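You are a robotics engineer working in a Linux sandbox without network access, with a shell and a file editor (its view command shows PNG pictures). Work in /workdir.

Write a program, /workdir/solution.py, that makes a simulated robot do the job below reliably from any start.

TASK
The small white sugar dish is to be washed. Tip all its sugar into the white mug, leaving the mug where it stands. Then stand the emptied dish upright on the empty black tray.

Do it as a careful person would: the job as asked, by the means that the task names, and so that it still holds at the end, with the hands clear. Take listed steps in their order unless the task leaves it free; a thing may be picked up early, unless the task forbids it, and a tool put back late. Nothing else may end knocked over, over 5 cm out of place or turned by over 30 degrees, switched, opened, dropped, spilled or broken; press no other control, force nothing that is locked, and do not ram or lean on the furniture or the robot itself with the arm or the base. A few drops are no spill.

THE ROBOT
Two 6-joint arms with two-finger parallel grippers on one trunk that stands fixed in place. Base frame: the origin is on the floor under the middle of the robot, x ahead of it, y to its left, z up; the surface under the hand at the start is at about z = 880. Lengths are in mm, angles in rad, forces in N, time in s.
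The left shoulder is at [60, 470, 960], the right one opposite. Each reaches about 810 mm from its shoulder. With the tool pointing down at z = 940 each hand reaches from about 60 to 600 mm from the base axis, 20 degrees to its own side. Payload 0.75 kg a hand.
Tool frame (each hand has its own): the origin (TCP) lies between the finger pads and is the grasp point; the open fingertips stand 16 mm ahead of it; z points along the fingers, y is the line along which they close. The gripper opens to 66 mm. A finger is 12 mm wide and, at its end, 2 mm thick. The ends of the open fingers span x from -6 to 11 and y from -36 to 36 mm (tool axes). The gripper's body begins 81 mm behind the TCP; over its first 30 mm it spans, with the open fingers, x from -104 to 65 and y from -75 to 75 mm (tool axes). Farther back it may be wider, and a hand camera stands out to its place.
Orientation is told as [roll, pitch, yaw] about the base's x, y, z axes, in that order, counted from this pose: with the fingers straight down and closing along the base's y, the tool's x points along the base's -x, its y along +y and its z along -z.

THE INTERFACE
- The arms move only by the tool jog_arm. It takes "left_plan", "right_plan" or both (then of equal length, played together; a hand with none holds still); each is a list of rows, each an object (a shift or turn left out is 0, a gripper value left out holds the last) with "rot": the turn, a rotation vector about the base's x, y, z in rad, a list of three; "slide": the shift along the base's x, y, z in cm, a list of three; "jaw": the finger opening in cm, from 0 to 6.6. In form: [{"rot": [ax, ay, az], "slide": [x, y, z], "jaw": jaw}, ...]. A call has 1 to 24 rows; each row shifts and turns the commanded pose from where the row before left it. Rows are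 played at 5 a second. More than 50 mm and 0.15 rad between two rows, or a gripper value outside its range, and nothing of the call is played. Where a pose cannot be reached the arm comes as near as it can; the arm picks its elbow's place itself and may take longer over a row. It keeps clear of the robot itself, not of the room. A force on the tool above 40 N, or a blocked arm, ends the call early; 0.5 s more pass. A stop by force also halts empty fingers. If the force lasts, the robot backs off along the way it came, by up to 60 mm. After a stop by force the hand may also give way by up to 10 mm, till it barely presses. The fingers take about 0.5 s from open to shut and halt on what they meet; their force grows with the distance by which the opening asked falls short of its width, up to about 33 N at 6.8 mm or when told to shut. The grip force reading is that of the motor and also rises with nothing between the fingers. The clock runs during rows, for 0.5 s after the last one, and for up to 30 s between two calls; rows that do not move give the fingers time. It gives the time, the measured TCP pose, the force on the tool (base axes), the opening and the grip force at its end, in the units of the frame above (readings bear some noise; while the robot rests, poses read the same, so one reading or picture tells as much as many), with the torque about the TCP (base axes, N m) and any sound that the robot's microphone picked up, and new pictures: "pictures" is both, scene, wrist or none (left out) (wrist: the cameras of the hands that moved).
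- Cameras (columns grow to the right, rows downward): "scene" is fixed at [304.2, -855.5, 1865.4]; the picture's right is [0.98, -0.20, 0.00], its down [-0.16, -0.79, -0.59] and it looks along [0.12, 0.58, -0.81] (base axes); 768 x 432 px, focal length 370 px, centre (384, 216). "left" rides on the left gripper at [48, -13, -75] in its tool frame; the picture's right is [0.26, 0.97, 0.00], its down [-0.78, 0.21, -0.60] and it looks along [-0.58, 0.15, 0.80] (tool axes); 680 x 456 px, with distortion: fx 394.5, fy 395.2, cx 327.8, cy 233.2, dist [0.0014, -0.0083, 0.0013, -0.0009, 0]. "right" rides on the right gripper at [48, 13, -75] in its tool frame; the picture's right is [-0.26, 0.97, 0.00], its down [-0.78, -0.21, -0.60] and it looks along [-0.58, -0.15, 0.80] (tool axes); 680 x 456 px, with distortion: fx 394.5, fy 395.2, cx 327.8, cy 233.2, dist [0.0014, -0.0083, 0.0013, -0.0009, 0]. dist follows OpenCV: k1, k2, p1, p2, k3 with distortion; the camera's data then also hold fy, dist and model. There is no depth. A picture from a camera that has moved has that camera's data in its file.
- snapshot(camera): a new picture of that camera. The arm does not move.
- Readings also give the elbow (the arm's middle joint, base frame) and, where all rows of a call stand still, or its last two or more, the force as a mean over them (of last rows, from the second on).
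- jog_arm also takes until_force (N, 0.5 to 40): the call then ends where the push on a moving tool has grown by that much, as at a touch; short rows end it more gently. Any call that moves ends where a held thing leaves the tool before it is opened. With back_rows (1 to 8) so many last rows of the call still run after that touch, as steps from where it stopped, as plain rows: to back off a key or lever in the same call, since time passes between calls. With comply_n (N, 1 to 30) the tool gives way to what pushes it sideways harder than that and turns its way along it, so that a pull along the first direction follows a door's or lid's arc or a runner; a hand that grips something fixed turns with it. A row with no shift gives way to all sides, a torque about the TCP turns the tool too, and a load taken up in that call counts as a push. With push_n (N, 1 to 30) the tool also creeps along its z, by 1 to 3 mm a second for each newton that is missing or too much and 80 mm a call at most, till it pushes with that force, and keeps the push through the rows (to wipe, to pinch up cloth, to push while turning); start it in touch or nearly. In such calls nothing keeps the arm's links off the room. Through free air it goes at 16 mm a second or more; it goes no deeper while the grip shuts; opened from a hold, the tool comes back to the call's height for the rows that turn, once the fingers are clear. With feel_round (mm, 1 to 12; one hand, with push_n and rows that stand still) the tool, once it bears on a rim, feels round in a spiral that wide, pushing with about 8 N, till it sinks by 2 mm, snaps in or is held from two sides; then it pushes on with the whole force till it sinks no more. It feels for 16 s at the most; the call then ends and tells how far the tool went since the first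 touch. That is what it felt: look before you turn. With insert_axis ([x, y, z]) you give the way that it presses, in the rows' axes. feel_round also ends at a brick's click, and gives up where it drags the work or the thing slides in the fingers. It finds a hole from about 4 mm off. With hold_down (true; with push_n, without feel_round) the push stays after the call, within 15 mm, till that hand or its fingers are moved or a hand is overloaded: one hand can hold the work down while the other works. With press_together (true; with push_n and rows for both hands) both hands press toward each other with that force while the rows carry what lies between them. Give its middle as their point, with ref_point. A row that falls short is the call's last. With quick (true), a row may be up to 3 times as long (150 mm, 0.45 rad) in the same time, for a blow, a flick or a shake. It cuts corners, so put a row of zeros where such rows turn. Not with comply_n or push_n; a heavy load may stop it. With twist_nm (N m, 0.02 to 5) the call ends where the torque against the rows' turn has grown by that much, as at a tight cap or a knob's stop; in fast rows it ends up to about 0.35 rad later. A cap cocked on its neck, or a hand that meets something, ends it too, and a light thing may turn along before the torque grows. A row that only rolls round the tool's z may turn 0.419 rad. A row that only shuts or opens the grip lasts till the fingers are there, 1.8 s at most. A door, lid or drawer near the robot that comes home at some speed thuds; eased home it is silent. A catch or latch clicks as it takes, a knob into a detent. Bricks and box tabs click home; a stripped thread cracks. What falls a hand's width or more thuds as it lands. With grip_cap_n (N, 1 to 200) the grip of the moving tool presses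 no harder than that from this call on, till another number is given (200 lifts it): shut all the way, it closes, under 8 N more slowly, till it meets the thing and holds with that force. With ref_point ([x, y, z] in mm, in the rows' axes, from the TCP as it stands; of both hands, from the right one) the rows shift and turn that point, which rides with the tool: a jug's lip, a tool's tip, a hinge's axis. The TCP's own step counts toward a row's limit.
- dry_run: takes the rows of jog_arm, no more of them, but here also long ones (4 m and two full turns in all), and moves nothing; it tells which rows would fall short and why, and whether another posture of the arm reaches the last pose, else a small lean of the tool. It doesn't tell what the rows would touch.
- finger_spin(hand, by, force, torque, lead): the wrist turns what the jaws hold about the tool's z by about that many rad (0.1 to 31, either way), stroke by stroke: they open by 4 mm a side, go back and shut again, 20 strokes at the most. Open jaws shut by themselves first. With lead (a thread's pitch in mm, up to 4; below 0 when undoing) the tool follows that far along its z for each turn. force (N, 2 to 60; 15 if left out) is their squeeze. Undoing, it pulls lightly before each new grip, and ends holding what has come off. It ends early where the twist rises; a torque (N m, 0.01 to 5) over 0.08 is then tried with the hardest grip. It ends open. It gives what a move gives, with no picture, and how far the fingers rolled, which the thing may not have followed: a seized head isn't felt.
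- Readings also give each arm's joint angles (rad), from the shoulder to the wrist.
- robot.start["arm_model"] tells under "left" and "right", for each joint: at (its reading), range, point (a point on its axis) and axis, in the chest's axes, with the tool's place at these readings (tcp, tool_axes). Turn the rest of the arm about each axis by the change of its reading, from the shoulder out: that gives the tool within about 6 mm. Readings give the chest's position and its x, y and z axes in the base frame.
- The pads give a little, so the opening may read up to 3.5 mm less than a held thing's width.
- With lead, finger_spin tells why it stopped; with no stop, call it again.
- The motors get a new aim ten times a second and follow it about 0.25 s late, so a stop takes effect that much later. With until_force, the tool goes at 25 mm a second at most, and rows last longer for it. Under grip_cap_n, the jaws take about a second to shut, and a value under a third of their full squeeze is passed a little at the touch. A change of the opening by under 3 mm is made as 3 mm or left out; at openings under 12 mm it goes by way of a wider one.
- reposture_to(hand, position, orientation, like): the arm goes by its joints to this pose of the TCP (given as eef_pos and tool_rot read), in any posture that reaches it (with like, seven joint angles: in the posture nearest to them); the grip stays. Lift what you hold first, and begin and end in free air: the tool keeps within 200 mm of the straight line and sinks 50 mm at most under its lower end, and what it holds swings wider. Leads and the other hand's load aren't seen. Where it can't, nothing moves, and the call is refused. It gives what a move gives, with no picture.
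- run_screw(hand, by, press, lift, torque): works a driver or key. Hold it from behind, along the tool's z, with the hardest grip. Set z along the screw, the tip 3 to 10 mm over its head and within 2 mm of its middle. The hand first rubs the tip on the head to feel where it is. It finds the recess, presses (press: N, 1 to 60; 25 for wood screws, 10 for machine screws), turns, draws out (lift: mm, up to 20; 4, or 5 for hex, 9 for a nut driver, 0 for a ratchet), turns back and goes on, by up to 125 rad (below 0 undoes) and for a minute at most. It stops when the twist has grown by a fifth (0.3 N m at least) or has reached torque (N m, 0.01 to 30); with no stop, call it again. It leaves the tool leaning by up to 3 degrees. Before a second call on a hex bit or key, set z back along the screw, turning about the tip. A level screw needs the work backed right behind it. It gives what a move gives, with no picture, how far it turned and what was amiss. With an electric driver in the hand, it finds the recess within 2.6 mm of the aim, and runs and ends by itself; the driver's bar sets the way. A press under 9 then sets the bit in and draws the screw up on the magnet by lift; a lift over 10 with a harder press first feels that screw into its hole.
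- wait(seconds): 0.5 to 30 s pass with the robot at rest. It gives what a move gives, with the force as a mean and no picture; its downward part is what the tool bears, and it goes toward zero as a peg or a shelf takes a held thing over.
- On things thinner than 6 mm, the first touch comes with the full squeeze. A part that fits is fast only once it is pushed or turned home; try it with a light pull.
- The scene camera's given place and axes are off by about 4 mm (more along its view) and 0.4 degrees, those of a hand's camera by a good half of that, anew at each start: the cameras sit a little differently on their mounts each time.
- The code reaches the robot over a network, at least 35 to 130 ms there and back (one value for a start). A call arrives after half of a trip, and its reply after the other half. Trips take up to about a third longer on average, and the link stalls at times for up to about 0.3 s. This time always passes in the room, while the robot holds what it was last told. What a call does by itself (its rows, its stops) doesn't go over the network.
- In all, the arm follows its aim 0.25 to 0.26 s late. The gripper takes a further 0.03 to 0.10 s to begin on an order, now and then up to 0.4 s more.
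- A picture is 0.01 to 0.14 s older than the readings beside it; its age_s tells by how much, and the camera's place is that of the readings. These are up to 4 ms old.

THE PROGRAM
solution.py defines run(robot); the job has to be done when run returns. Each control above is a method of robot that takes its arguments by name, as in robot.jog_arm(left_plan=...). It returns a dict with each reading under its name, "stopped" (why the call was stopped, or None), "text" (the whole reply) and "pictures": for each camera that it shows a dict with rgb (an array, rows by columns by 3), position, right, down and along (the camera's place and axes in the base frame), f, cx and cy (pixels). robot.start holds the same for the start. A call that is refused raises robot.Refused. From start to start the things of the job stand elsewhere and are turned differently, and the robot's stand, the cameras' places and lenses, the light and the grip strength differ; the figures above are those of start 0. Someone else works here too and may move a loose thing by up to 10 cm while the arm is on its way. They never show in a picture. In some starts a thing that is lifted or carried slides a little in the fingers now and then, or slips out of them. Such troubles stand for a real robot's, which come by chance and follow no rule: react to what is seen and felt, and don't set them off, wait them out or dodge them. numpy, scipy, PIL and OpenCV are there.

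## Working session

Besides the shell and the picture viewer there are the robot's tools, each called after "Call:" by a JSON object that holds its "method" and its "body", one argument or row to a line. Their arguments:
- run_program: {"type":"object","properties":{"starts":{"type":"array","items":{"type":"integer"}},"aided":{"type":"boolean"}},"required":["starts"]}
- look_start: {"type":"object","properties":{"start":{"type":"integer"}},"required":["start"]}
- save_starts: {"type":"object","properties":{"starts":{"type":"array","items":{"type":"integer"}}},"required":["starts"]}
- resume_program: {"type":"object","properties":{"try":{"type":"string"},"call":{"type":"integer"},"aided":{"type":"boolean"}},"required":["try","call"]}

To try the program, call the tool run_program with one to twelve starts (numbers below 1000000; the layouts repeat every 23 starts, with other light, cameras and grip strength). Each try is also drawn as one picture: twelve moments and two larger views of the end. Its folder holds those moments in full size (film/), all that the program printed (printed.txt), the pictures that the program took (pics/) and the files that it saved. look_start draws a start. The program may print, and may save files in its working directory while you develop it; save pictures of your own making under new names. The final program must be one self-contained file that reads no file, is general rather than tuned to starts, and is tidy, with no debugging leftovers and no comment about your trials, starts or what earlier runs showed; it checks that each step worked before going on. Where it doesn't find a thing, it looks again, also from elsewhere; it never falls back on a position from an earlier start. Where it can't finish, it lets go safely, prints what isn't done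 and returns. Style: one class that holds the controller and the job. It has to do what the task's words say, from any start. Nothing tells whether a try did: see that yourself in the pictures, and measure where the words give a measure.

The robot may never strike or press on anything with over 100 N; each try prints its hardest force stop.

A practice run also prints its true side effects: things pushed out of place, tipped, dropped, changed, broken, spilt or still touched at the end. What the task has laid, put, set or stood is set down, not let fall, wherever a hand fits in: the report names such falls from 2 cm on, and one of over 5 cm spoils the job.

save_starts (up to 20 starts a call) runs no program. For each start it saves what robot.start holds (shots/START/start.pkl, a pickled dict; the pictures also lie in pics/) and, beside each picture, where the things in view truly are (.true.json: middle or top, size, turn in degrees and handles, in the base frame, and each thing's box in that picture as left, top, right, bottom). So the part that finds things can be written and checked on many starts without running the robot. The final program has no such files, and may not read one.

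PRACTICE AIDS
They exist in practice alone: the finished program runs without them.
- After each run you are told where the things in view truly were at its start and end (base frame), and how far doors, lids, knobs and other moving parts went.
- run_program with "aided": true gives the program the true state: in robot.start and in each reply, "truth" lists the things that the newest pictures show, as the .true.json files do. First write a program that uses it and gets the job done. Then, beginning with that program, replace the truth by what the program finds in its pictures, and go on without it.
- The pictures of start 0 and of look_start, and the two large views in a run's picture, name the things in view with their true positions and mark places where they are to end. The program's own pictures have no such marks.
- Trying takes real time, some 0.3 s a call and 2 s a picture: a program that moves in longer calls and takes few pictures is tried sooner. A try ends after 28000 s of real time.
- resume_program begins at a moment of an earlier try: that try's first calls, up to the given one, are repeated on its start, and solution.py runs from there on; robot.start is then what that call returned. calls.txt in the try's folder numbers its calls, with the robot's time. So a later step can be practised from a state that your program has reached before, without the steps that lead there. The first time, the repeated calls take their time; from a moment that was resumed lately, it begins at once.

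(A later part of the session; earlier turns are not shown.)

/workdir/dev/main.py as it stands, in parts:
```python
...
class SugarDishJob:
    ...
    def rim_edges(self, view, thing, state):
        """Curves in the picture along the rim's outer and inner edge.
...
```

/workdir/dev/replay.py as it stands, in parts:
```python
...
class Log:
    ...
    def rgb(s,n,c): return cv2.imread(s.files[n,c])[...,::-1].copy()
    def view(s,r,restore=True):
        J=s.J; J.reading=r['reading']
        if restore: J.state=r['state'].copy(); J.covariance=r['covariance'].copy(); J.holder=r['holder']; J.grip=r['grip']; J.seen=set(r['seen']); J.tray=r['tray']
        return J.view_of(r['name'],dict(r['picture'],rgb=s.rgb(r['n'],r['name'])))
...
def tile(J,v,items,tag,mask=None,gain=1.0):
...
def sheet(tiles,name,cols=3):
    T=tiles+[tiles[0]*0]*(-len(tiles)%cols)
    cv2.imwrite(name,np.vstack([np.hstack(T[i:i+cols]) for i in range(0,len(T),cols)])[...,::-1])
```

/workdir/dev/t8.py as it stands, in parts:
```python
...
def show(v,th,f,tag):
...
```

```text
[116 141.3]     right n0 at [ 447.1 -409.4  913.6] miss [0. 0. 0.] 0.0 lead [5.4 3.6 3.4] room 0.00 F [-1.7, -0.1, 0.9] w 28.2
[117 143.3]     right n7 at [ 411.6 -402.4  968.4] miss [1.4 0.3 0. ] 0.5 lead [4.1 3.3 3.3] room 0.21 F [1.4, -0.7, -9.2] w 28.2
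[118 144.4]     right n3 at [ 412.6 -400.9 1010.7] miss [ 1.   1.5 -0.6] 0.3 lead [3.1 1.8 3.9] room 0.44 F [2.1, -0.1, -10.1] w 28.2
[119 146.8]     right n7 at [ 394.5 -451.8 1070.8] miss [ 2.9 -1.3  1. ] 0.9 lead [0.3 3.1 3. ] room 0.62 F [-11.4, 0.4, -7.6] w 66.0
[120 146.8]   right dish OK  ring0.45 ([100  51] s1.00 u0.6) [ 443.9 -446.8  925.5] err [-0.1  4.2 -3. ] tilt 0.0/0
[120 146.8]   grain 0.089
[120 146.8] stand_by right
[121 149.2]     right n6 at [ 317.1 -454.1 1177.5] miss [-1.3  0.7  5.4] 0.5 lead [ 1.6  2.4 -2.4] room 0.40 F [2.4, -0.3, -7.3] w 66.0
[121 149.2] locate dish
[122 149.2]   scene dish OK  ring0.64 ([100  42] s1.00 u1.0) [ 443.5 -447.2  925.6] err [-0.5  3.8 -2.9] tilt 0.0/0
[123 149.2]   tray ['scene'] 1.00 [ 439.4 -446.9] [443.0, -449.0, 884.0]
Done: the sugar is in the mug and the dish stands on the black tray.
[123 149.2] dq [ -2.4   2.3   8.8  27.2  -9.1  13.2  28.4  16.3  -1.1 -94.1   5.4 -43.2] table 876.8

start 20: the program ran to its end; ended at 105 s after 83 calls; force stops 0; side effects: none; picture: runs/011_start20/film.png
truly, at the start (base frame, mm): sugar dish middle [306.0, 108.0, 903.0], turned 10.0 degrees; mug middle [369.0, -158.0, 924.0], turned 45.0 degrees; black tray top [378.0, -479.0, 884.0], turned 85.0 degrees; kettle switch middle [584.0, 462.0, 918.0], turned to 0.0 degrees (shut 0.0, open 14.0); serving tray middle [378.0, -479.0, 889.0], turned 85.0 degrees; kettle lid middle [681.0, 514.0, 1095.0], turned to -0.0 degrees (shut 0.0, open 82.0); kettle middle [680.0, 486.0, 994.0], turned -90.0 degrees
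truly, at the end (base frame, mm): sugar dish middle [384.0, -480.0, 906.0], turned -67.0 degrees; mug middle [369.0, -158.0, 924.0], turned 45.0 degrees; black tray top [378.0, -479.0, 884.0], turned 85.0 degrees; serving tray middle [378.0, -479.0, 889.0], turned 85.0 degrees
truly, parts that move: kettle switch turns from 0 (shut) to 14 (open) degrees: 0 at the start, 0 to 0 on the way, 0 at the end; kettle lid turns from 0 (shut) to 82 (open) degrees: -0 at the start, -0 to -0 on the way, -0 at the end; top drawer slides from 0 (shut) to 370 (open) mm: 0 at the start, 0 to 0 on the way, 0 at the end
5] s0.89 u0.3) [ 0.6  1.1 -0.3  4.3 -0.8 -2.2] err [-4.6 -1.5 -4.1] tilt 120.6/121 w 3.2 grain 0.021
[ 67  84.7]     right n25 at [ 351.4  -79.8 1032.9] miss [-2.   0.4 -2.9] 1.6 lead [ 1.1 -0.8  9.3] room 0.46 F [-6.9, -17.7, -6.6] w 3.2
[ 67  84.7] put_on_tray
[ 68  84.7]   tray ['scene'] 0.99 [ 378.5 -479.5] [378.0, -479.0, 884.0]
[ 68  84.7] hover_dish right
[ 69  88.6]     right n15 at [ 386.7 -439.8 1033.3] miss [0.3 0.2 5.7] 1.2 lead [ 0.7 -1.   3.5] room 0.55 F [13.1, 4.2, 4.9] w 3.2
[ 70  90.7]     right n5 at [ 383.9 -439.8  948.8] miss [-2.5  0.2  0.1] 0.2 lead [ 3.3 -1.2  3.4] room 0.27 F [-0.4, -0.9, 7.1] w 3.2
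[ 71  90.7]   right seat OK  ([ 92  90 100] s0.89 u2.1) [ 1.1  1.1 -0.5  4.2 -0.9 -2.1] err [-3.3 -0.3  1. ] tilt 0.3/1 w 3.2 grain 0.000
[ 72  90.7]   tray ['scene'] 0.91 [ 373.5 -479.3] [378.0, -479.0, 884.0]
[ 72  90.7] set_down right
[ 73  92.7]     right n3 at [ 387.7 -440.7  928.5] miss [ 1.  -0.7 -0.2] 0.2 lead [ 2.3 -0.5  3.6] room 0.20 F [-0.6, 2.0, 7.9] w 3.2
[ 74  92.7]   right seat OK  ([ 96  92 100] s0.89 u0.6) [ 1.1  1.1 -0.5  4.2 -1.  -2.1] err [-3.5 -0.1  0.7] tilt 0.1/1 w 3.2 grain 0.000
[ 75  95.0]     right n5 at [ 387.7 -440.1  919.5] miss [ 0.9 -0.   3.8] 0.5 lead [ 2.3 -0.5  3.6] room 0.15 F [-1.3, -0.3, 12.9] w 3.2
[ 76  96.7]     right n0 at [ 386.8 -439.5  916.9] miss [0. 0. 0.] 0.0 lead [ 2.3 -0.5  3.6] room 0.00 F [0.4, -0.2, 8.4] w 28.2
[ 77  98.7]     right n7 at [ 353.2 -433.6  972.9] miss [ 0.  -1.  -0.9] 0.2 lead [2.2 0.5 4.5] room 0.19 F [3.7, -0.7, -11.9] w 28.2
[ 78  99.9]     right n3 at [ 353.8 -433.  1013.7] miss [0.6 0.6 0.7] 0.1 lead [ 1.6 -0.1  3.7] room 0.46 F [4.1, -1.3, -9.3] w 28.2
[ 79 102.6]     right n8 at [ 330.7 -477.6 1071.7] miss [ 1.6  0.4 -0.3] 0.7 lead [ 0.  -0.5  4. ] room 0.63 F [-10.6, 1.6, -9.3] w 65.9
[ 80 102.6]   right dish OK  ring0.71 ([100  43] s1.00 u0.6) [ 382.  -480.6  928.1] err [-2.  -0.6 -0.4] tilt 0.0/0
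[ 80 102.6]   grain 0.055
[ 80 102.6] stand_by right
[ 81 104.7]     right n4 at [ 310.  -478.9 1164.6] miss [ 1.9 -1.   1.3] 0.4 lead [-1.9  0.6  2.7] room 0.29 F [-10.7, -0.3, -14.3] w 65.9
[ 81 104.7] locate dish
[ 82 104.7]   scene dish OK  ring0.80 ([95 97] s1.00 u1.7) [ 381.  -480.2  928. ] err [-3.  -0.2 -0.5] tilt 0.0/0
[ 83 104.7]   tray ['scene'] 0.88 [ 378.5 -479.8] [378.0, -479.0, 884.0]
Done: the sugar is in the mug and the dish stands on the black tray.
[ 83 104.7] dq [ 13.    5.6   0.4 -24.5  16.8 -18.8   6.1   5.1   2.9 -29.8   1.2 -98.1] table 879.3

start 21: the program ran to its end; ended at 145 s after 121 calls; force stops 0; side effects: none; picture: runs/011_start21/film.png
truly, at the start (base frame, mm): sugar dish middle [447.0, 144.0, 903.0], turned 5.0 degrees; mug middle [464.0, -110.0, 924.0], turned -91.0 degrees; black tray top [412.0, -460.0, 884.0], turned -55.0 degrees; serving tray middle [412.0, -460.0, 889.0], turned -55.0 degrees; kettle switch middle [583.0, 463.0, 918.0], turned to 0.0 degrees (shut 0.0, open 14.0); kettle lid middle [681.0, 515.0, 1095.0], turned to -0.0 degrees (shut 0.0, open 82.0); kettle middle [680.0, 487.0, 994.0], turned -90.0 degrees
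truly, at the end (base frame, mm): sugar dish middle [429.0, -451.0, 906.0], turned -70.0 degrees; mug middle [464.0, -110.0, 924.0], turned -91.0 degrees; black tray top [412.0, -460.0, 884.0], turned -55.0 degrees; serving tray middle [412.0, -460.0, 889.0], turned -55.0 degrees
truly, parts that move: kettle switch turns from 0 (shut) to 14 (open) degrees: 0 at the start, 0 to 0 on the way, 0 at the end; kettle lid turns from 0 (shut) to 82 (open) degrees: -0 at the start, -0 to -0 on the way, -0 at the end; top drawer slides from 0 (shut) to 370 (open) mm: 0 at the start, 0 to 0 on the way, 0 at the end
.70 u0.5) [ 1.6  1.3 -1.2  0.6 -1.8 -0.1] err [ 5.2 -3.3 -7.7] tilt 121.2/122 w 4.6 grain 0.087
[105 126.3]     right n25 at [ 431.4  -90.9 1033.1] miss [-1.1  2.4  1.6] 1.3 lead [ 0.2 -2.8  8.7] room 0.12 F [-5.9, -10.4, -3.5] w 4.6
[105 126.3] put_on_tray
[106 126.3]   tray ['scene'] 0.85 [ 429.8 -452.6] [412.0, -460.0, 884.0]
[106 126.3] hover_dish right
[107 129.6]     right n13 at [ 429.6 -414.8 1028.9] miss [-0.3 -2.4  5.1] 1.0 lead [ 0.7 -0.7  3.6] room 0.36 F [12.7, 4.0, 3.9] w 4.6
[108 131.6]     right n5 at [ 427.5 -412.3  944.6] miss [-2.4  0.1 -0.3] 0.6 lead [ 3.1 -0.9  3.8] room 0.29 F [2.1, 0.6, 6.5] w 4.6
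[109 131.6]   right seat OK  ([ 93  88 100] s0.69 u2.0) [ 1.9  1.3 -1.1  0.6 -2.4 -0. ] err [ 2.5 -2.4 -2.3] tilt 0.3/1 w 4.6 grain 0.000
[110 131.6]   tray ['scene'] 0.93 [ 432.6 -456.7] [412.0, -460.0, 884.0]
[110 131.6] set_down right
[111 133.3]     right n3 at [ 429.8 -412.2  924.7] miss [-0.   0.2 -0.4] 0.2 lead [ 3.1 -1.1  4.2] room 0.23 F [1.7, 0.2, 6.8] w 4.6
[112 133.3]   right seat OK  ([ 85  96 100] s0.69 u0.6) [ 2.   1.3 -1.2  0.5 -2.4 -0. ] err [ 2.8 -2.4 -2.1] tilt 0.2/1 w 4.6 grain 0.000
[113 135.5]     right n5 at [ 431.1 -413.1  916.2] miss [ 1.1 -0.7  4.2] 1.0 lead [ 3.1 -1.1  4.2] room 0.18 F [0.8, 0.1, 12.8] w 4.6
[114 137.1]     right n0 at [ 430.2 -412.7  912.8] miss [0. 0. 0.] 0.0 lead [ 3.1 -1.1  4.2] room 0.00 F [1.3, -0.2, 4.9] w 27.6
[115 139.0]     right n7 at [ 396.3 -409.1  971.2] miss [-0.4 -0.5  0.4] 0.7 lead [ 3.4 -0.4  3.8] room 0.21 F [0.7, -1.5, -10.0] w 27.6
[116 140.3]     right n3 at [ 395.8 -407.4 1010.4] miss [-0.4  1.7 -0.4] 0.7 lead [ 3.9 -2.2  4.2] room 0.45 F [-0.1, 1.0, -10.1] w 27.6
[117 142.4]     right n6 at [ 382.5 -456.8 1068.1] miss [ 2.7 -1.2 -0.1] 1.0 lead [ 1.2 -1.   4.2] room 0.65 F [-11.3, 0.4, -9.3] w 65.5
[118 142.4]   right dish OK  ring0.52 ([100  52] s1.00 u0.6) [ 432.8 -454.4  924.5] err [ 3.8 -3.4 -4. ] tilt 0.0/0
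[118 142.4]   grain 0.056
[118 142.4] stand_by right
[119 144.7]     right n5 at [ 318.  -459.9 1173.5] miss [ 1.1 -0.4  3.3] 0.4 lead [ 0.2 -0.6  0.9] room 0.35 F [0.1, -0.8, -10.5] w 65.5
[119 144.7] locate dish
[120 144.7]   scene dish OK  ring0.54 ([100  49] s1.00 u2.5) [ 434.  -454.   924.4] err [ 5.  -3.  -4.1] tilt 0.0/0
[121 144.7]   tray ['scene'] 0.90 [ 425.8 -454.9] [412.0, -460.0, 884.0]
Done: the sugar is in the mug and the dish stands on the black tray.
[121 144.7] dq [  1.5   5.3  10.  -14.8 -32.7 -25.8  -3.7   0.1   0.9  22.1 -42.9  52.5] table 876.7
```

```bash
cd /workdir && grep -v "left mug\|scene mug" runs/011_start13/printed.txt | sed -n '/pick right/,/put_on_tray/p' | cut -c1-190
```

```text
[ 16  23.2] pick right
[ 17  26.9]     right n11 at [ 290.1  120.6 1011.1] miss [-3.3  0.3 -2.1] 0.9 lead [ 3.6  3.4 11.7] room 0.30 F [-7.8, -26.2, -8.2] w 65.9
[ 18  28.6]     right n3 at [296.  120.1 969.3] miss [ 2.6 -0.2  1.7] 0.6 lead [ 0.9  3.6 10. ] room 0.35 F [0.1, 4.2, 6.8] w 65.9
[ 19  29.6]     right n1 at [293.2 120.4 967.5] miss [-0.1  0.1 -0.2] 0.2 lead [ 1.1  3.5 10.2] room 0.44 F [2.3, 5.8, 7.3] w 65.9
[ 20  29.6]   scene dish OK  ring0.95 ([100  86] s0.95 u0.1) [351.4 131.4 923.5] err [ 3.4  0.4 -2. ] tilt 0.0/0
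[ 21  29.6]   right dish OK  ring0.82 ([100  55] s0.87 u1.0) [351.7 131.6 923.2] err [ 3.7  0.6 -2.3] tilt 0.0/0
[ 22  32.0]     right n3 at [303.1 133.  940.3] miss [-0.5 -1.3 -1.3] 0.4 lead [ 1.6  4.8 11.4] room 0.37 F [-8.9, -23.3, -1.6] w 27.9
[ 23  32.0]   scene dish OK  ring0.97 ([100  86] s0.80 u0.1) [351.7 131.6 923.2] err [ 3.7  0.6 -2.3] tilt 0.0/0
[ 24  32.0]   right dish OK  ring0.76 ([97 48] s0.72 u1.1) [351.2 130.9 924. ] err [ 3.2 -0.1 -1.5] tilt 0.0/0
[ 25  34.8]     right n5 at [312.5 148.2 912.1] miss [-1.5 -0.8 -1.9] 0.3 lead [ 3.1  5.5 13.3] room 0.27 F [-9.7, -25.6, -0.6] w 27.9
[ 26  35.8]     right n1 at [315.1 148.8 914.6] miss [ 1.1 -0.2  0.5] 0.2 lead [ 1.9  5.7 12.8] room 0.27 F [-10.6, -26.5, -2.9] w 27.9
[ 27  37.9]     right n0 at [315.4 149.  914.6] miss [0. 0. 0.] 0.0 lead [ 1.9  5.7 12.8] room 0.00 F [-5.8, -16.2, -0.6] w 5.3
[ 28  37.9]   right seat OK  ([91 72 89] s0.86 u2.3) [ 0.6  1.6  0.5  0.4  0.  -0.2] err [ 3.6  0.3 -2. ] tilt 0.6/1 w 5.3 grain 0.119
[ 29  40.2]     right n4 at [315.2 150.3 934.1] miss [ 0.4  1.3 -0. ] 0.3 lead [ 1.6  4.4 12.8] room 0.22 F [-6.0, -17.4, -8.1] w 5.3
[ 30  40.2]   right seat OK  ([75 65 97] s0.79 u2.0) [ 1.   1.7 -0.1  0.5 -0.4 -0.1] err [ 3.5 -0.  -1.9] tilt 0.7/1 w 5.3 grain 0.120
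[ 30  40.2] pour
[ 30  40.2] locate mug
[ 31  40.2]   plan swing -75 lip -50 draw 0 ease 1.00 room 0.13
[ 32  43.0]     right n6 at [ 307.6  129.3 1011.4] miss [  1.3   3.4 -15.9] 1.1 lead [ 0.2  0.9 25. ] room 0.13 F [0.0, 0.4, -10.0] w 5.3
[ 33  47.7]     right n18 at [ 455.5 -116.4 1042.6] miss [-1.  -1.1 15.2] 1.5 lead [1.3 2.  9.9] room 0.13 F [-11.3, -13.8, -6.4] w 4.0
[ 34  47.7]   right seat OK  ([42 36 18] s0.79 u1.2) ([ 66  65 100] s0.80 u4.2) ([ 54  63 100] s0.81 u2.1) [ 2.3  1.4  9.1  1.2 -3.5 -0.9] err [ 2.6 -0.5 -0.2] tilt 3.4/7 w 4.0 grain 0.981
[ 37  51.6]     right n6 at [ 484.2  -76.9 1049.8] miss [  2.4   1.4 -10.6] 0.9 lead [-1.2  0.6 20.5] room 0.13 F [21.5, 22.3, 8.4] w 4.0
[ 38  51.6]   right seat OK  ([ 24  53 100] s0.82 u2.2) ([ 88  83 100] s0.79 u3.2) [ 2.7  0.7  7.7 -0.7 -6.7 -0.5] err [ 2.7 -1.1 -1.3] tilt 29.1/30 w 4.0 grain 0.965
[ 41  54.5]     right n5 at [ 509.9  -73.3 1063.7] miss [ 1.6 -1.1 -1.6] 0.3 lead [-2.8  1.7 22. ] room 0.13 F [26.5, 19.3, 8.1] w 4.0
[ 42  54.5]   right seat OK  ([93 78 89] s0.81 u1.1) [ 2.4  0.5  8.5 -1.  -6.5 -0.4] err [ 3.4 -1.4 -2.4] tilt 52.3/52 w 4.0 grain 0.979
[ 45  57.6]     right n6 at [ 508.8  -85.5 1067.3] miss [0.  0.2 1.9] 0.4 lead [-2.8  1.5 20.2] room 0.36 F [21.8, 14.5, 5.5] w 4.0
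[ 46  57.6]   right seat OK  ([100  80 100] s0.81 u1.0) [ 2.2  0.3  9.2 -1.2 -6.3 -0.3] err [ 3.1 -0.9 -3.5] tilt 64.5/64 w 4.0 grain 1.000
[ 49  60.5]     right n5 at [ 509.3  -98.1 1064.9] miss [ 0.1 -0.9  1.3] 0.3 lead [-2.9  2.4 18.8] room 0.61 F [21.6, 11.7, 2.1] w 4.0
[ 50  60.5]   right seat OK  ([ 97  80 100] s0.81 u0.7) [ 2.   0.2  9.6 -1.3 -6.2 -0.4] err [ 3.4 -0.3 -4.1] tilt 73.4/73 w 4.0 grain 1.000
[ 53  63.8]     right n7 at [ 509.4 -106.4 1062.7] miss [-0.2  0.2  0.7] 0.2 lead [-2.7  2.2 18.2] room 0.59 F [21.6, 9.8, 0.7] w 4.0
[ 54  63.8]   right seat OK  ([100  78 100] s0.82 u0.6) [ 1.9  0.2  9.9 -1.3 -6.2 -0.4] err [ 3.1  0.  -4.9] tilt 80.1/79 w 4.0 grain 0.999
[ 55  66.3]     right n7 at [ 509.5 -115.9 1061.4] miss [-0.5  0.3  1.8] 0.4 lead [-2.2  1.9 16.4] room 0.59 F [17.6, 9.9, -1.5] w 4.0
[ 56  66.3]   right seat OK  ([100  83 100] s0.82 u0.6) [ 1.8  0.1 10.1 -1.3 -6.2 -0.4] err [ 3.4  0.1 -5.3] tilt 87.1/86 w 4.0 grain 1.000
[ 57  69.0]     right n7 at [ 509.5 -126.5 1060.7] miss [-1.  -0.6  2.9] 0.2 lead [-1.1  2.5 13.6] room 0.60 F [1.1, 2.5, 2.4] w 4.0
[ 58  69.0]   right seat OK  ([100  80 100] s0.82 u0.6) [ 1.8  0.1 10.3 -1.3 -6.2 -0.4] err [ 3.   0.8 -5.2] tilt 94.2/93 w 4.0 grain 0.972
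[ 59  71.9]     right n8 at [ 510.4 -137.2 1060.2] miss [-0.7 -0.3  4.5] 0.4 lead [-0.4  2.7  9.1] room 0.64 F [1.3, 2.5, 4.7] w 4.0
[ 60  71.9]   right seat OK  ([100  83  10] s0.83 u5.5) ([100  88 100] s0.83 u1.3) [ 1.6  0.1 10.5 -1.  -9.8 -0.4] err [ 2.8  0.8 -5.8] tilt 99.6/99 w 4.0 grain 0.738
[ 61  75.0]     right n9 at [ 511.7 -148.6 1057.2] miss [-0.4  0.3  0.3] 0.3 lead [-0.   2.4  8.8] room 0.79 F [2.3, 2.2, 4.4] w 4.0
[ 62  75.0]   right seat OK  ([100  90 100] s0.84 u0.3) [ 1.5  0.1 10.5 -0.9 -9.8 -0.4] err [ 3.3  1.3 -4.6] tilt 111.2/110 w 4.0 grain 0.029
[ 63  78.3]     right n10 at [ 512.4 -160.6 1062.5] miss [-0.4  0.5  0.7] 0.2 lead [0.3 1.9 8.1] room 0.75 F [0.7, 1.3, 4.8] w 4.0
[ 64  80.0]     right n0 at [ 512.3 -160.8 1062. ] miss [0. 0. 0.] 0.0 lead [0.3 1.9 8.1] room 0.00 F [0.2, 0.6, 4.1] w 4.0
[ 65  80.0]   right seat OK  ([100  85 100] s0.83 u0.2) [ 1.5  0.1 10.5 -0.8 -9.9 -0.4] err [ 3.7  1.7 -4.6] tilt 121.0/120 w 4.0 grain 0.091
[ 67  86.8]     right n25 at [ 435.7 -125.1 1049. ] miss [-1.1  2.9  4.1] 2.0 lead [ 1.4 -0.9  4.2] room 0.13 F [-0.6, -1.9, 1.3] w 4.0
[ 67  86.8] put_on_tray
```

View /workdir/runs/011_start13/film.png

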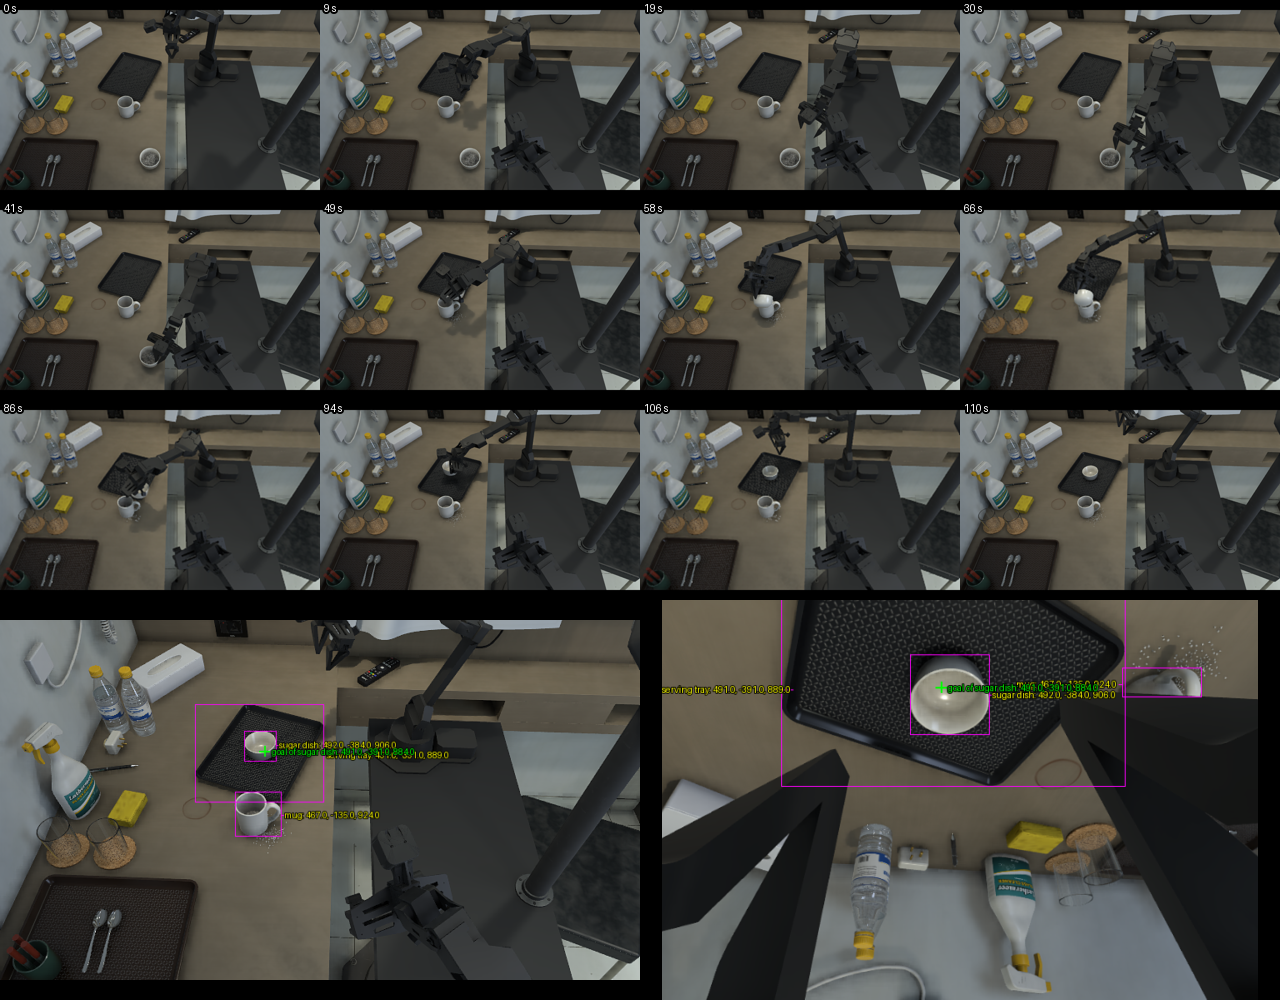

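```bash
cd /workdir && cat > dev/show.py <<'E'
import sys; sys.path.insert(0,'/workdir/dev')
from replay import *
# usage: show.py run out.png cols n[:cam] ...
L=Log(sys.argv[1]); tiles=[]
for n in sys.argv[4:]:
    i=[k for k,r in enumerate(L.rec) if r['n']==int(n)][0]; r=L.rec[i]; v=L.view(r); nxt=L.rec[min(i+1,len(L.rec)-1)]
    things=[t for t in ('mug','dish') if t in r['seen']]
    tiles.append(tile(L.J,v,[(t,nxt['state'] if nxt['holder']==r['holder'] else r['state'],(255,0,0)) for t in things],f"{n} {r['name']} t{r['reading']['t']}"))
sheet(tiles,sys.argv[2],int(sys.argv[3]))
E
python dev/show.py 011_start13 /tmp/a.png 3 30 34 38 42 46 50 54 56 58 && python -c "
import cv2;im=cv2.imread('/tmp/a.png');cv2.imwrite('/tmp/a.png',cv2.resize(im,None,fx=.75,fy=.75,interpolation=cv2.INTER_AREA))"
```

```text
(no output)
```

View /tmp/a.png

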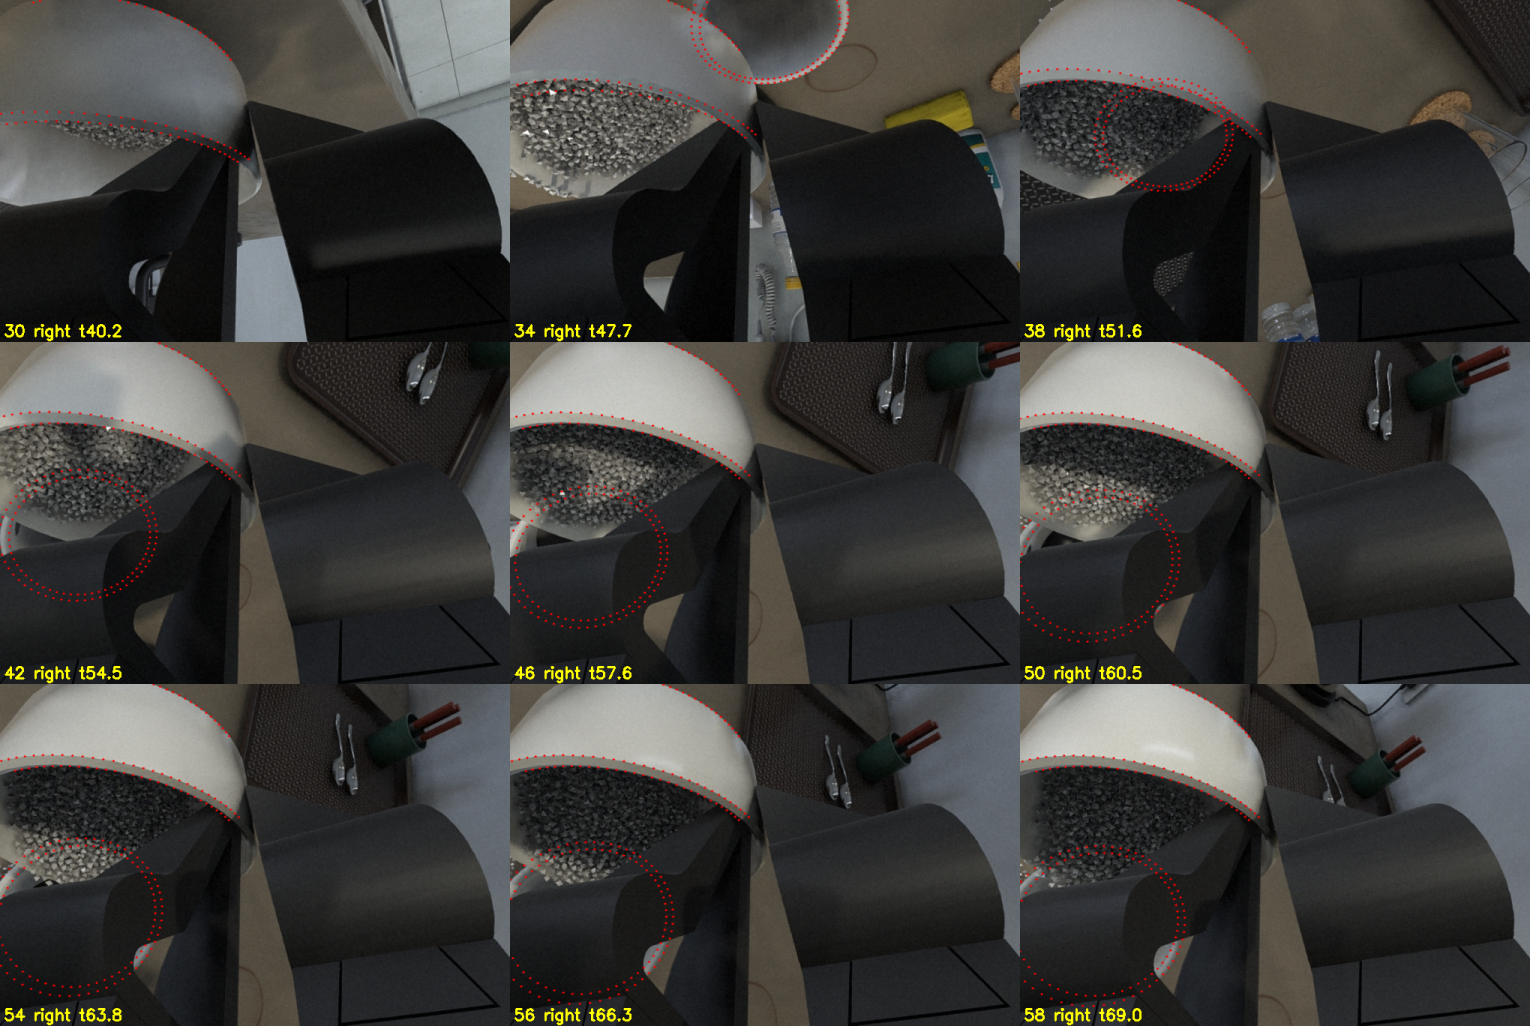

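```bash
cd /workdir && python - <<'E'
import sys; sys.path.insert(0,'/workdir/dev')
from replay import *
L=Log('011_start13')
a=L.rgb(34,'right')[:330,:460]; b=L.rgb(38,'right')[:330,:460]
T=[cv2.resize(x,None,fx=1.6,fy=1.6,interpolation=cv2.INTER_CUBIC) for x in (a,b)]
S=[]
for n in (31,35):
    r=[r for r in L.rec if r['n']==n][0]; v=L.view(r); c=L.J.rim_edges(v,'mug',L.J.state).reshape(-1,2).mean(0)
    S.append(cv2.resize(cv2.getRectSubPix(L.rgb(n,'scene'),(184,132),(float(c[0]),float(c[1]))),(736,528),interpolation=cv2.INTER_CUBIC))
cv2.imwrite('/tmp/a.png',np.vstack([np.hstack(T),np.hstack(S)])[...,::-1])
E
for s in 6 7 8 11 12 13 14 15 17 19 20 21; do echo "== $s"; grep "seat" runs/011_start$s/printed.txt | sed -E 's/\(\[[^)]*\)//g' | awk '{print}' | python3 -c "
import sys,re
prev=None
for l in sys.stdin:
    m=re.search(r'\[\s*(\d+)\s+([\d.]+)\]\s+(\w+) seat (\S+)\s+\[([^\]]*)\].*tilt (\S+) w (\S+)',l)
    if not m: continue
    v=[float(x) for x in m.group(5).split()]; w=float(m.group(7))
    if prev is None or m.group(3)!=prev[2] or max(abs(a-b) for a,b in zip(v,prev[0]))>1.5 or abs(w-prev[1])>0.3 or m.group(4)!='OK': print(m.group(1),m.group(2),m.group(3),m.group(4),v,'tilt',m.group(6),'w',w)
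    prev=(v,w,m.group(3))
"; done
```

```text
== 6
29 38.6 right OK [2.9, 0.8, 2.0, 1.2, -0.9, -0.1] tilt 1.4/2 w 4.9
31 41.0 right OK [3.9, 0.8, 0.4, 0.2, -2.3, 0.6] tilt 1.5/2 w 4.9
72 78.8 right OK [3.2, 0.8, 1.4, -0.3, -2.6, 0.6] tilt 102.3/102 w 4.6
== 7
29 40.5 right OK [1.1, 0.7, -1.5, 1.6, -0.8, -0.2] tilt 1.4/2 w 5.5
== 8
30 40.1 right OK [2.1, 1.0, 0.8, 1.3, -0.0, -0.2] tilt 1.1/2 w 5.1
== 11
24 30.4 left -- [-0.5, 0.1, -0.7, 0.0, 0.0, 0.0] tilt 0.5/4 w 3.5
26 33.1 left OK [0.3, -0.9, -0.1, -3.4, -0.4, 2.1] tilt 4.1/5 w 3.5
30 39.0 left OK [1.2, -0.7, -0.0, -2.5, -4.8, 1.7] tilt 5.0/6 w 3.0
66 87.9 right OK [0.6, 1.3, 1.5, 3.5, -0.4, -2.3] tilt 4.3/5 w 3.5
76 100.2 right OK [1.1, 1.7, 0.0, 3.7, -3.7, -2.2] tilt 28.6/29 w 3.2
84 105.9 right OK [1.6, 1.5, 0.3, 2.9, -7.5, -1.8] tilt 61.0/61 w 3.0
109 139.3 right OK [3.2, 1.1, 0.1, 1.0, -13.6, -1.5] tilt 7.1/8 w 2.4
== 12
22 26.9 left -- [-0.2, 0.0, -0.4, 0.0, 0.0, 0.0] tilt 0.2/1 w 4.8
24 29.5 left -- [-0.2, 0.0, -0.4, 0.0, 0.0, 0.0] tilt 1.1/1 w 4.8
62 80.3 right OK [-0.0, 0.9, -0.2, 3.8, -0.1, -2.4] tilt 4.1/4 w 3.2
== 13
28 37.9 right OK [0.6, 1.6, 0.5, 0.4, 0.0, -0.2] tilt 0.6/1 w 5.3
34 47.7 right OK [2.3, 1.4, 9.1, 1.2, -3.5, -0.9] tilt 3.4/7 w 4.0
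38 51.6 right OK [2.7, 0.7, 7.7, -0.7, -6.7, -0.5] tilt 29.1/30 w 4.0
60 71.9 right OK [1.6, 0.1, 10.5, -1.0, -9.8, -0.4] tilt 99.6/99 w 4.0
73 93.1 right OK [2.0, 0.0, 11.4, -1.7, -14.1, -0.3] tilt 4.6/5 w 3.8
== 14
28 36.9 right OK [1.7, 0.9, 2.0, 0.6, -0.4, -0.2] tilt 0.9/1 w 4.0
38 49.3 right OK [2.2, 0.9, 1.5, -0.4, -3.6, 0.3] tilt 3.9/3 w 3.6
75 90.1 right OK [2.4, 0.6, 3.6, -1.2, -10.9, 0.4] tilt 7.8/8 w 2.8
== 15
33 38.9 right OK [-1.3, 0.7, -3.9, 1.1, -2.3, -0.1] tilt 2.3/4 w 5.5
39 47.0 right OK [-1.2, 0.8, -5.0, 0.7, -7.8, 0.0] tilt 6.6/7 w 4.4
51 55.0 right OK [-1.9, 0.7, -3.8, 0.9, -7.8, -0.2] tilt 64.2/63 w 4.1
76 87.6 right OK [-3.2, 0.6, -1.0, 1.7, -10.6, -0.7] tilt 3.2/4 w 3.3
== 17
31 35.5 left -- [-1.0, 0.2, -1.6, 0.0, 0.0, 0.0] tilt 0.3/10 w 3.2
33 38.0 left -- [-1.0, 0.2, -1.6, 0.0, 0.0, 0.0] tilt 1.6/10 w 3.2
37 43.8 left OK [1.6, -0.2, 2.1, -2.9, -0.1, 1.8] tilt 3.5/11 w 3.2
78 95.1 right OK [-0.7, 0.2, 2.0, 0.8, 1.9, -1.4] tilt 2.7/3 w 3.6
80 97.3 right -- [-0.7, 0.2, 2.0, 0.8, 1.9, -1.4] tilt 3.3/3 w 3.6
84 104.1 right OK [-0.7, 0.8, 0.4, 2.0, 0.6, -1.6] tilt 1.8/4 w 3.6
88 106.8 right OK [-0.7, 1.1, -0.3, 2.7, -0.0, -1.6] tilt 28.4/28 w 3.2
92 109.3 right OK [-0.8, 1.2, -0.6, 3.1, -0.5, -1.6] tilt 51.3/51 w 3.6
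109 123.8 right OK [-0.9, 1.3, -0.7, 3.4, -0.9, -1.5] tilt 1.4/2 w 3.2
== 19
23 27.7 left OK [1.0, -0.3, 0.5, -3.9, -0.4, 2.2] tilt 4.5/5 w 3.4
65 82.3 right OK [-1.0, 2.2, -1.6, 0.9, 0.7, -0.6] tilt 1.2/2 w 4.3
71 90.9 right OK [-0.9, 2.7, -3.0, 1.6, -0.3, -0.6] tilt 1.8/2 w 4.7
75 93.7 right OK [-1.0, 2.8, -3.2, 1.8, -0.5, -0.6] tilt 29.5/30 w 4.3
== 20
28 38.4 right OK [0.9, 0.7, 0.5, 3.2, 0.1, -1.9] tilt 3.9/4 w 3.2
== 21
23 27.4 left OK [2.2, -1.1, 0.7, -1.1, -0.0, 0.1] tilt 1.1/2 w 4.4
66 82.6 right OK [1.5, 0.8, 0.0, 0.5, -0.1, 0.1] tilt 0.5/1 w 4.8
```

View /tmp/a.png

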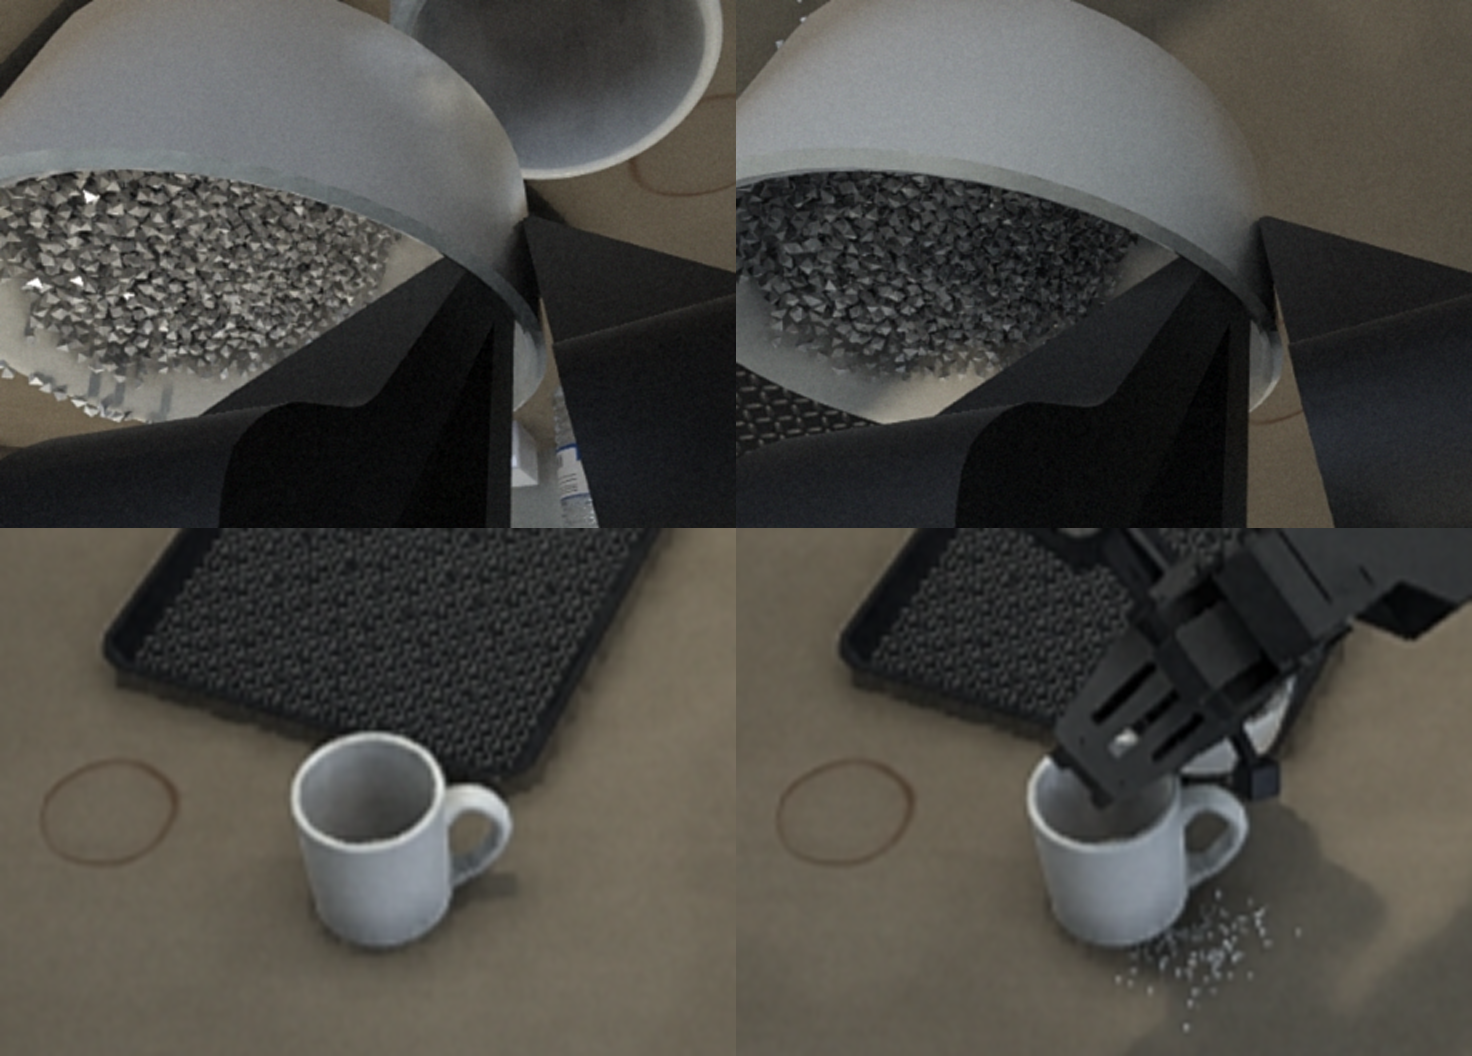

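```bash
cd /workdir && sed -n '1,40p' runs/011_start17/printed.txt | cut -c1-170 | grep -v "    right\|    left"; echo ...; awk '/^\[ (8[4-9]|9[0-9]) |^\[1[01][0-9] /' runs/011_start17/printed.txt | cut -c1-170 | grep -v "    right\|    left" | head -50; echo; grep -B6 -A1 STOP runs/011_start14/printed.txt | grep -v "mug\|seat" | sed -E 's/t: [0-9.]+ \| left_eef.*left_elbow: [^|]*//' | cut -c1-420
```

```text
[  0   0.0] survey
[  0   0.0]   scene mug OK  ring0.99 ([100 100] s1.00 u0.3) [ 547.3 -148.2  968.2] err [-1.3 -0.5  0.2] tilt 0.0/0
[  0   0.0]   scene dish OK  ring0.96 ([100  84] s1.00 u0.2) [492.9 145.  925.3] err [-0.1  1.  -0.2] tilt 0.0/0
[  0   0.0]   tray ['scene'] 1.00 [ 501.5 -500.4] [505.0, -511.0, 884.0]
[  0   0.0]   tray ['scene'] 0.32 [634.1 217. ] [505.0, -511.0, 884.0]
[  0   0.0] locate dish
[  1   0.0]   scene dish OK  ring0.96 ([100  82] s1.00 u0.1) [493.1 145.6 925.4] err [ 0.1  1.6 -0.1] tilt 0.0/0
[  2   0.0] stand_by right
[  4   4.6]   scene mug OK  ring0.99 ([100 100] s1.00 u0.2) [ 547.4 -144.6  968.4] err [-1.3  3.1  0.4] tilt 0.0/0
[  4   4.6]   scene dish OK  ring0.96 ([100  81] s1.00 u0.1) [493.1 146.9 925.5] err [ 0.1  2.9 -0. ] tilt 0.0/0
[  5   4.6]   right mug OK  ring0.91 ([100 100] s1.00 u0.8) [ 544.9 -144.1  969.2] err [-3.7  3.6  1.2] tilt 0.0/0
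[  5   4.6] inspect left dish
[  7   9.3]   scene mug OK  ring0.99 ([100 100] s1.00 u0.2) [ 544.7 -143.4  969.1] err [-4.   4.3  1.1] tilt 0.0/0
[  7   9.3]   scene dish OK  ring0.96 ([100  79] s1.00 u0.1) [490.7 147.4 926.1] err [-2.3  3.4  0.6] tilt 0.0/0
[  8   9.3]   left dish --  ([100  54] s1.00 u3.0) [490.7 147.4 926.1] err [-2.3  3.4  0.6] tilt 0.0/0
[ 10  14.3]   scene mug OK  ring0.99 ([100 100] s1.00 u0.1) [ 544.4 -142.4  969.1] err [-4.2  5.2  1.1] tilt 0.0/0
[ 10  14.3]   scene dish --  ([100  55] s0.17 u0.0) [490.5 147.9 926.1] err [-2.5  3.9  0.6] tilt 0.0/0
[ 11  14.3]   left mug --  ([18 94] s1.00 u2.5) [ 544.4 -142.4  969.1] err [-4.2  5.2  1.1] tilt 0.0/0
[ 11  14.3]   left dish --  ring0.51 ([100  68] s1.00 u3.0) [490.5 147.9 926.1] err [-2.5  3.9  0.6] tilt 0.0/0
[ 11  14.3] locate dish
[ 12  14.3]   scene dish --  ([100  65] s0.17 u0.0) [490.5 147.9 926.1] err [-2.5  3.9  0.6] tilt 0.0/0
[ 13  14.3]   left dish --  ring0.51 ([100  74] s1.00 u3.0) [490.5 147.9 926.1] err [-2.5  3.9  0.6] tilt 0.0/0
[ 14  14.3] stand_by left
[ 15  18.5] stand_by right
[ 17  20.4]   scene dish OK  ring0.97 ([100  82] s1.00 u0.1) [490.5 148.1 926.1] err [-2.5  4.1  0.6] tilt 0.0/0
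[ 17  20.4] pick left
[ 23  28.0]   scene mug OK  ring0.99 ([100 100] s1.00 u0.1) [ 544.2 -141.6  969.1] err [-4.4  6.   1.1] tilt 0.0/0
[ 23  28.0]   scene dish OK  ring0.96 ([100  76] s0.79 u0.1) [490.4 148.5 926.1] err [-2.6  4.5  0.6] tilt 0.0/0
[ 24  28.0]   left mug --  ([38  2] s1.00 u2.8) [ 544.3 -141.5  969.1] err [-4.4  6.1  1.1] tilt 0.0/0
[ 24  28.0]   left dish --  ([100  66] s0.97 u2.5) [490.4 148.5 926.1] err [-2.6  4.5  0.6] tilt 0.0/0
...
[ 84 104.1]   right seat OK  ([98 73 95] s0.94 u2.0) [-0.7  0.8  0.4  2.   0.6 -1.6] err [ 0.6 -4.3 -2.8] tilt 1.8/4 w 3.6 grain 0.175
[ 85 104.1]   scene mug OK  ring0.87 ([77 95] s0.82 u0.1) [ 547.5 -148.6  967. ] err [-1.1 -0.9 -1. ] tilt 0.0/0
[ 86 104.1]   left mug --  ring0.51 ([40 70] s0.41 u1.4) [ 547.5 -148.6  967. ] err [-1.1 -0.9 -1. ] tilt 0.0/0
[ 88 106.8]   right seat OK  ([94 82 95] s0.93 u1.5) [-0.7  1.1 -0.3  2.7 -0.  -1.6] err [ 0.3 -3.7 -2.7] tilt 28.4/28 w 3.2 grain 0.199
[ 89 106.8]   scene mug OK  ring0.53 ([92 96] s0.39 u0.1) [ 547.6 -148.5  966.7] err [-1.  -0.9 -1.3] tilt 0.0/0
[ 90 106.8]   left mug --  ([ 1 46] s1.00 u3.3) [ 547.6 -148.5  966.7] err [-1.  -0.9 -1.3] tilt 0.0/0
[ 92 109.3]   right seat OK  ([100  93  97] s0.93 u1.2) [-0.8  1.2 -0.6  3.1 -0.5 -1.6] err [-0.5 -5.1 -3.9] tilt 51.3/51 w 3.6 grain 0.508
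[ 94 109.3]   left mug --  ([13 76] s0.71 u1.7) [ 547.7 -148.5  966.5] err [-1.  -0.9 -1.5] tilt 0.0/0
[ 94 109.3] locate mug
[ 96 109.3]   left mug --  ([17 73] s0.72 u1.8) [ 547.7 -148.5  966.5] err [-1.  -0.9 -1.5] tilt 0.0/0
[ 96 109.3] stand_by left
[ 99 111.5]   left mug --  ([14 85] s0.67 u1.7) [ 547.7 -148.5  966.5] err [-1.  -0.9 -1.5] tilt 0.0/0
[ 99 111.5] stand_by left
[102 114.4]   left mug --  ([ 6 37] s0.99 u2.4) [ 547.7 -148.5  966.5] err [-1.  -0.9 -1.5] tilt 0.0/0
[102 114.4] stand_by left
[105 118.5]   left mug --  ([49 69] s1.00 u2.3) [ 547.7 -148.5  966.5] err [-1.  -0.9 -1.5] tilt 0.0/0
[106 121.9] pour
[106 121.9] locate mug
[107 121.9]   scene mug OK  ring0.84 ([ 78 100] s1.00 u0.1) [ 547.6 -148.5  966.5] err [-1.  -0.9 -1.5] tilt 0.0/0
[107 121.9]   plan swing -75 lip -50 draw 0 ease 0.98 room 0.12
[109 123.8]   right seat OK  ([100  80 100] s0.93 u1.1) [-0.9  1.3 -0.7  3.4 -0.9 -1.5] err [-0.7 -3.8 -0.9] tilt 1.4/2 w 3.2 grain 0.561
[110 123.8]   scene mug OK  ring0.98 ([ 94 100] s0.75 u0.0) [ 547.7 -148.5  966.4] err [-1.  -0.8 -1.6] tilt 0.0/0
[111 123.8]   left mug --  ([57 67] s1.00 u2.0) [ 547.7 -148.5  966.4] err [-1.  -0.8 -1.6] tilt 0.0/0
[113 126.4]   right seat OK  ([98 86 98] s0.93 u0.6) [-0.9  1.4 -0.8  3.5 -1.  -1.5] err [-0.4 -4.4 -1.5] tilt 29.3/29 w 3.2 grain 0.595
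[114 126.4]   scene mug OK  ring0.75 ([ 79 100] s0.59 u0.0) [ 547.7 -148.5  966.3] err [-1.  -0.8 -1.7] tilt 0.0/0
[115 126.4]   left mug --  ([42 38] s1.00 u2.0) [ 547.7 -148.5  966.3] err [-1.  -0.8 -1.7] tilt 0.0/0
[117 129.0]   right seat OK  ([98 95 93] s0.93 u0.7) [-0.9  1.4 -0.8  3.7 -1.1 -1.6] err [-1.7 -4.8 -3. ] tilt 51.6/52 w 3.2 grain 0.612
[119 129.0]   left mug --  ([51 38] s1.00 u2.3) [ 547.7 -148.5  966.3] err [-1.  -0.8 -1.7] tilt 0.0/0
[119 129.0] locate mug

[ 29  39.3]     right n4 at [355.  144.8 940. ] miss [0.3 1.9 7.2] 0.6 lead [2.2 3.2 9.4] room 0.10 F [-11.4, -26.3, -7.9] w 4.0
[ 30  39.3] pour
[ 31  39.3]   plan swing -60 lip -60 draw 0 ease 0.98 room 0.13
[ 32  41.2] STOP | right_eef_pos: [350.3, 136.7, 944.5] | right_tool_rot: [-0.181, -0.539, 1.208] | right_ft_force: [-8.6, -21.8, -3.3] | right_moment: [-0.38, 0.19, -0.02] | right_width: 4.0 | right_grip_force: 24.0 | right_joint angles: [1.173, 0.885, 0.0, 0.656, -0.187, 1.065, 0.061] | right_elbow: [164.9, -221.2, 1104.0] | right joints allow a turn about the tool's z of: [2.967, -2.967] | chest position: [0.1, 0.
Setback: stopped in row 4 (right hand): the force on the tool passed its limit at 40 N (the readings are from after the stop); the commanded pose is now the measured one.
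[ 32  41.2] pour
[ 33  41.2]   plan swing -60 lip -60 draw 0 ease 0.98 room 0.13
[ 34  42.9] STOP | right_eef_pos: [346.5, 128.2, 953.2] | right_tool_rot: [-0.18, -0.51, 1.201] | right_ft_force: [-10.9, -23.9, -4.2] | right_moment: [-0.27, 0.13, -0.03] | right_width: 4.0 | right_grip_force: 23.6 | right_joint angles: [1.173, 0.859, 0.0, 0.665, -0.185, 1.112, 0.058] | right_elbow: [163.0, -224.9, 1111.0] | right joints allow a turn about the tool's z of: [2.967, -2.967] | chest position: [0.1, 0.1
Setback: stopped in row 4 (right hand): the force on the tool passed its limit at 40 N (the readings are from after the stop); the commanded pose is now the measured one.
```

```bash
cd /workdir && python dev/show.py 011_start17 /tmp/a.png 3 31 33 37 93 94 80 && python -c "
import cv2;im=cv2.imread('/tmp/a.png');cv2.imwrite('/tmp/a.png',cv2.resize(im,None,fx=.75,fy=.75,interpolation=cv2.INTER_AREA))"
```

```text
(no output)
```

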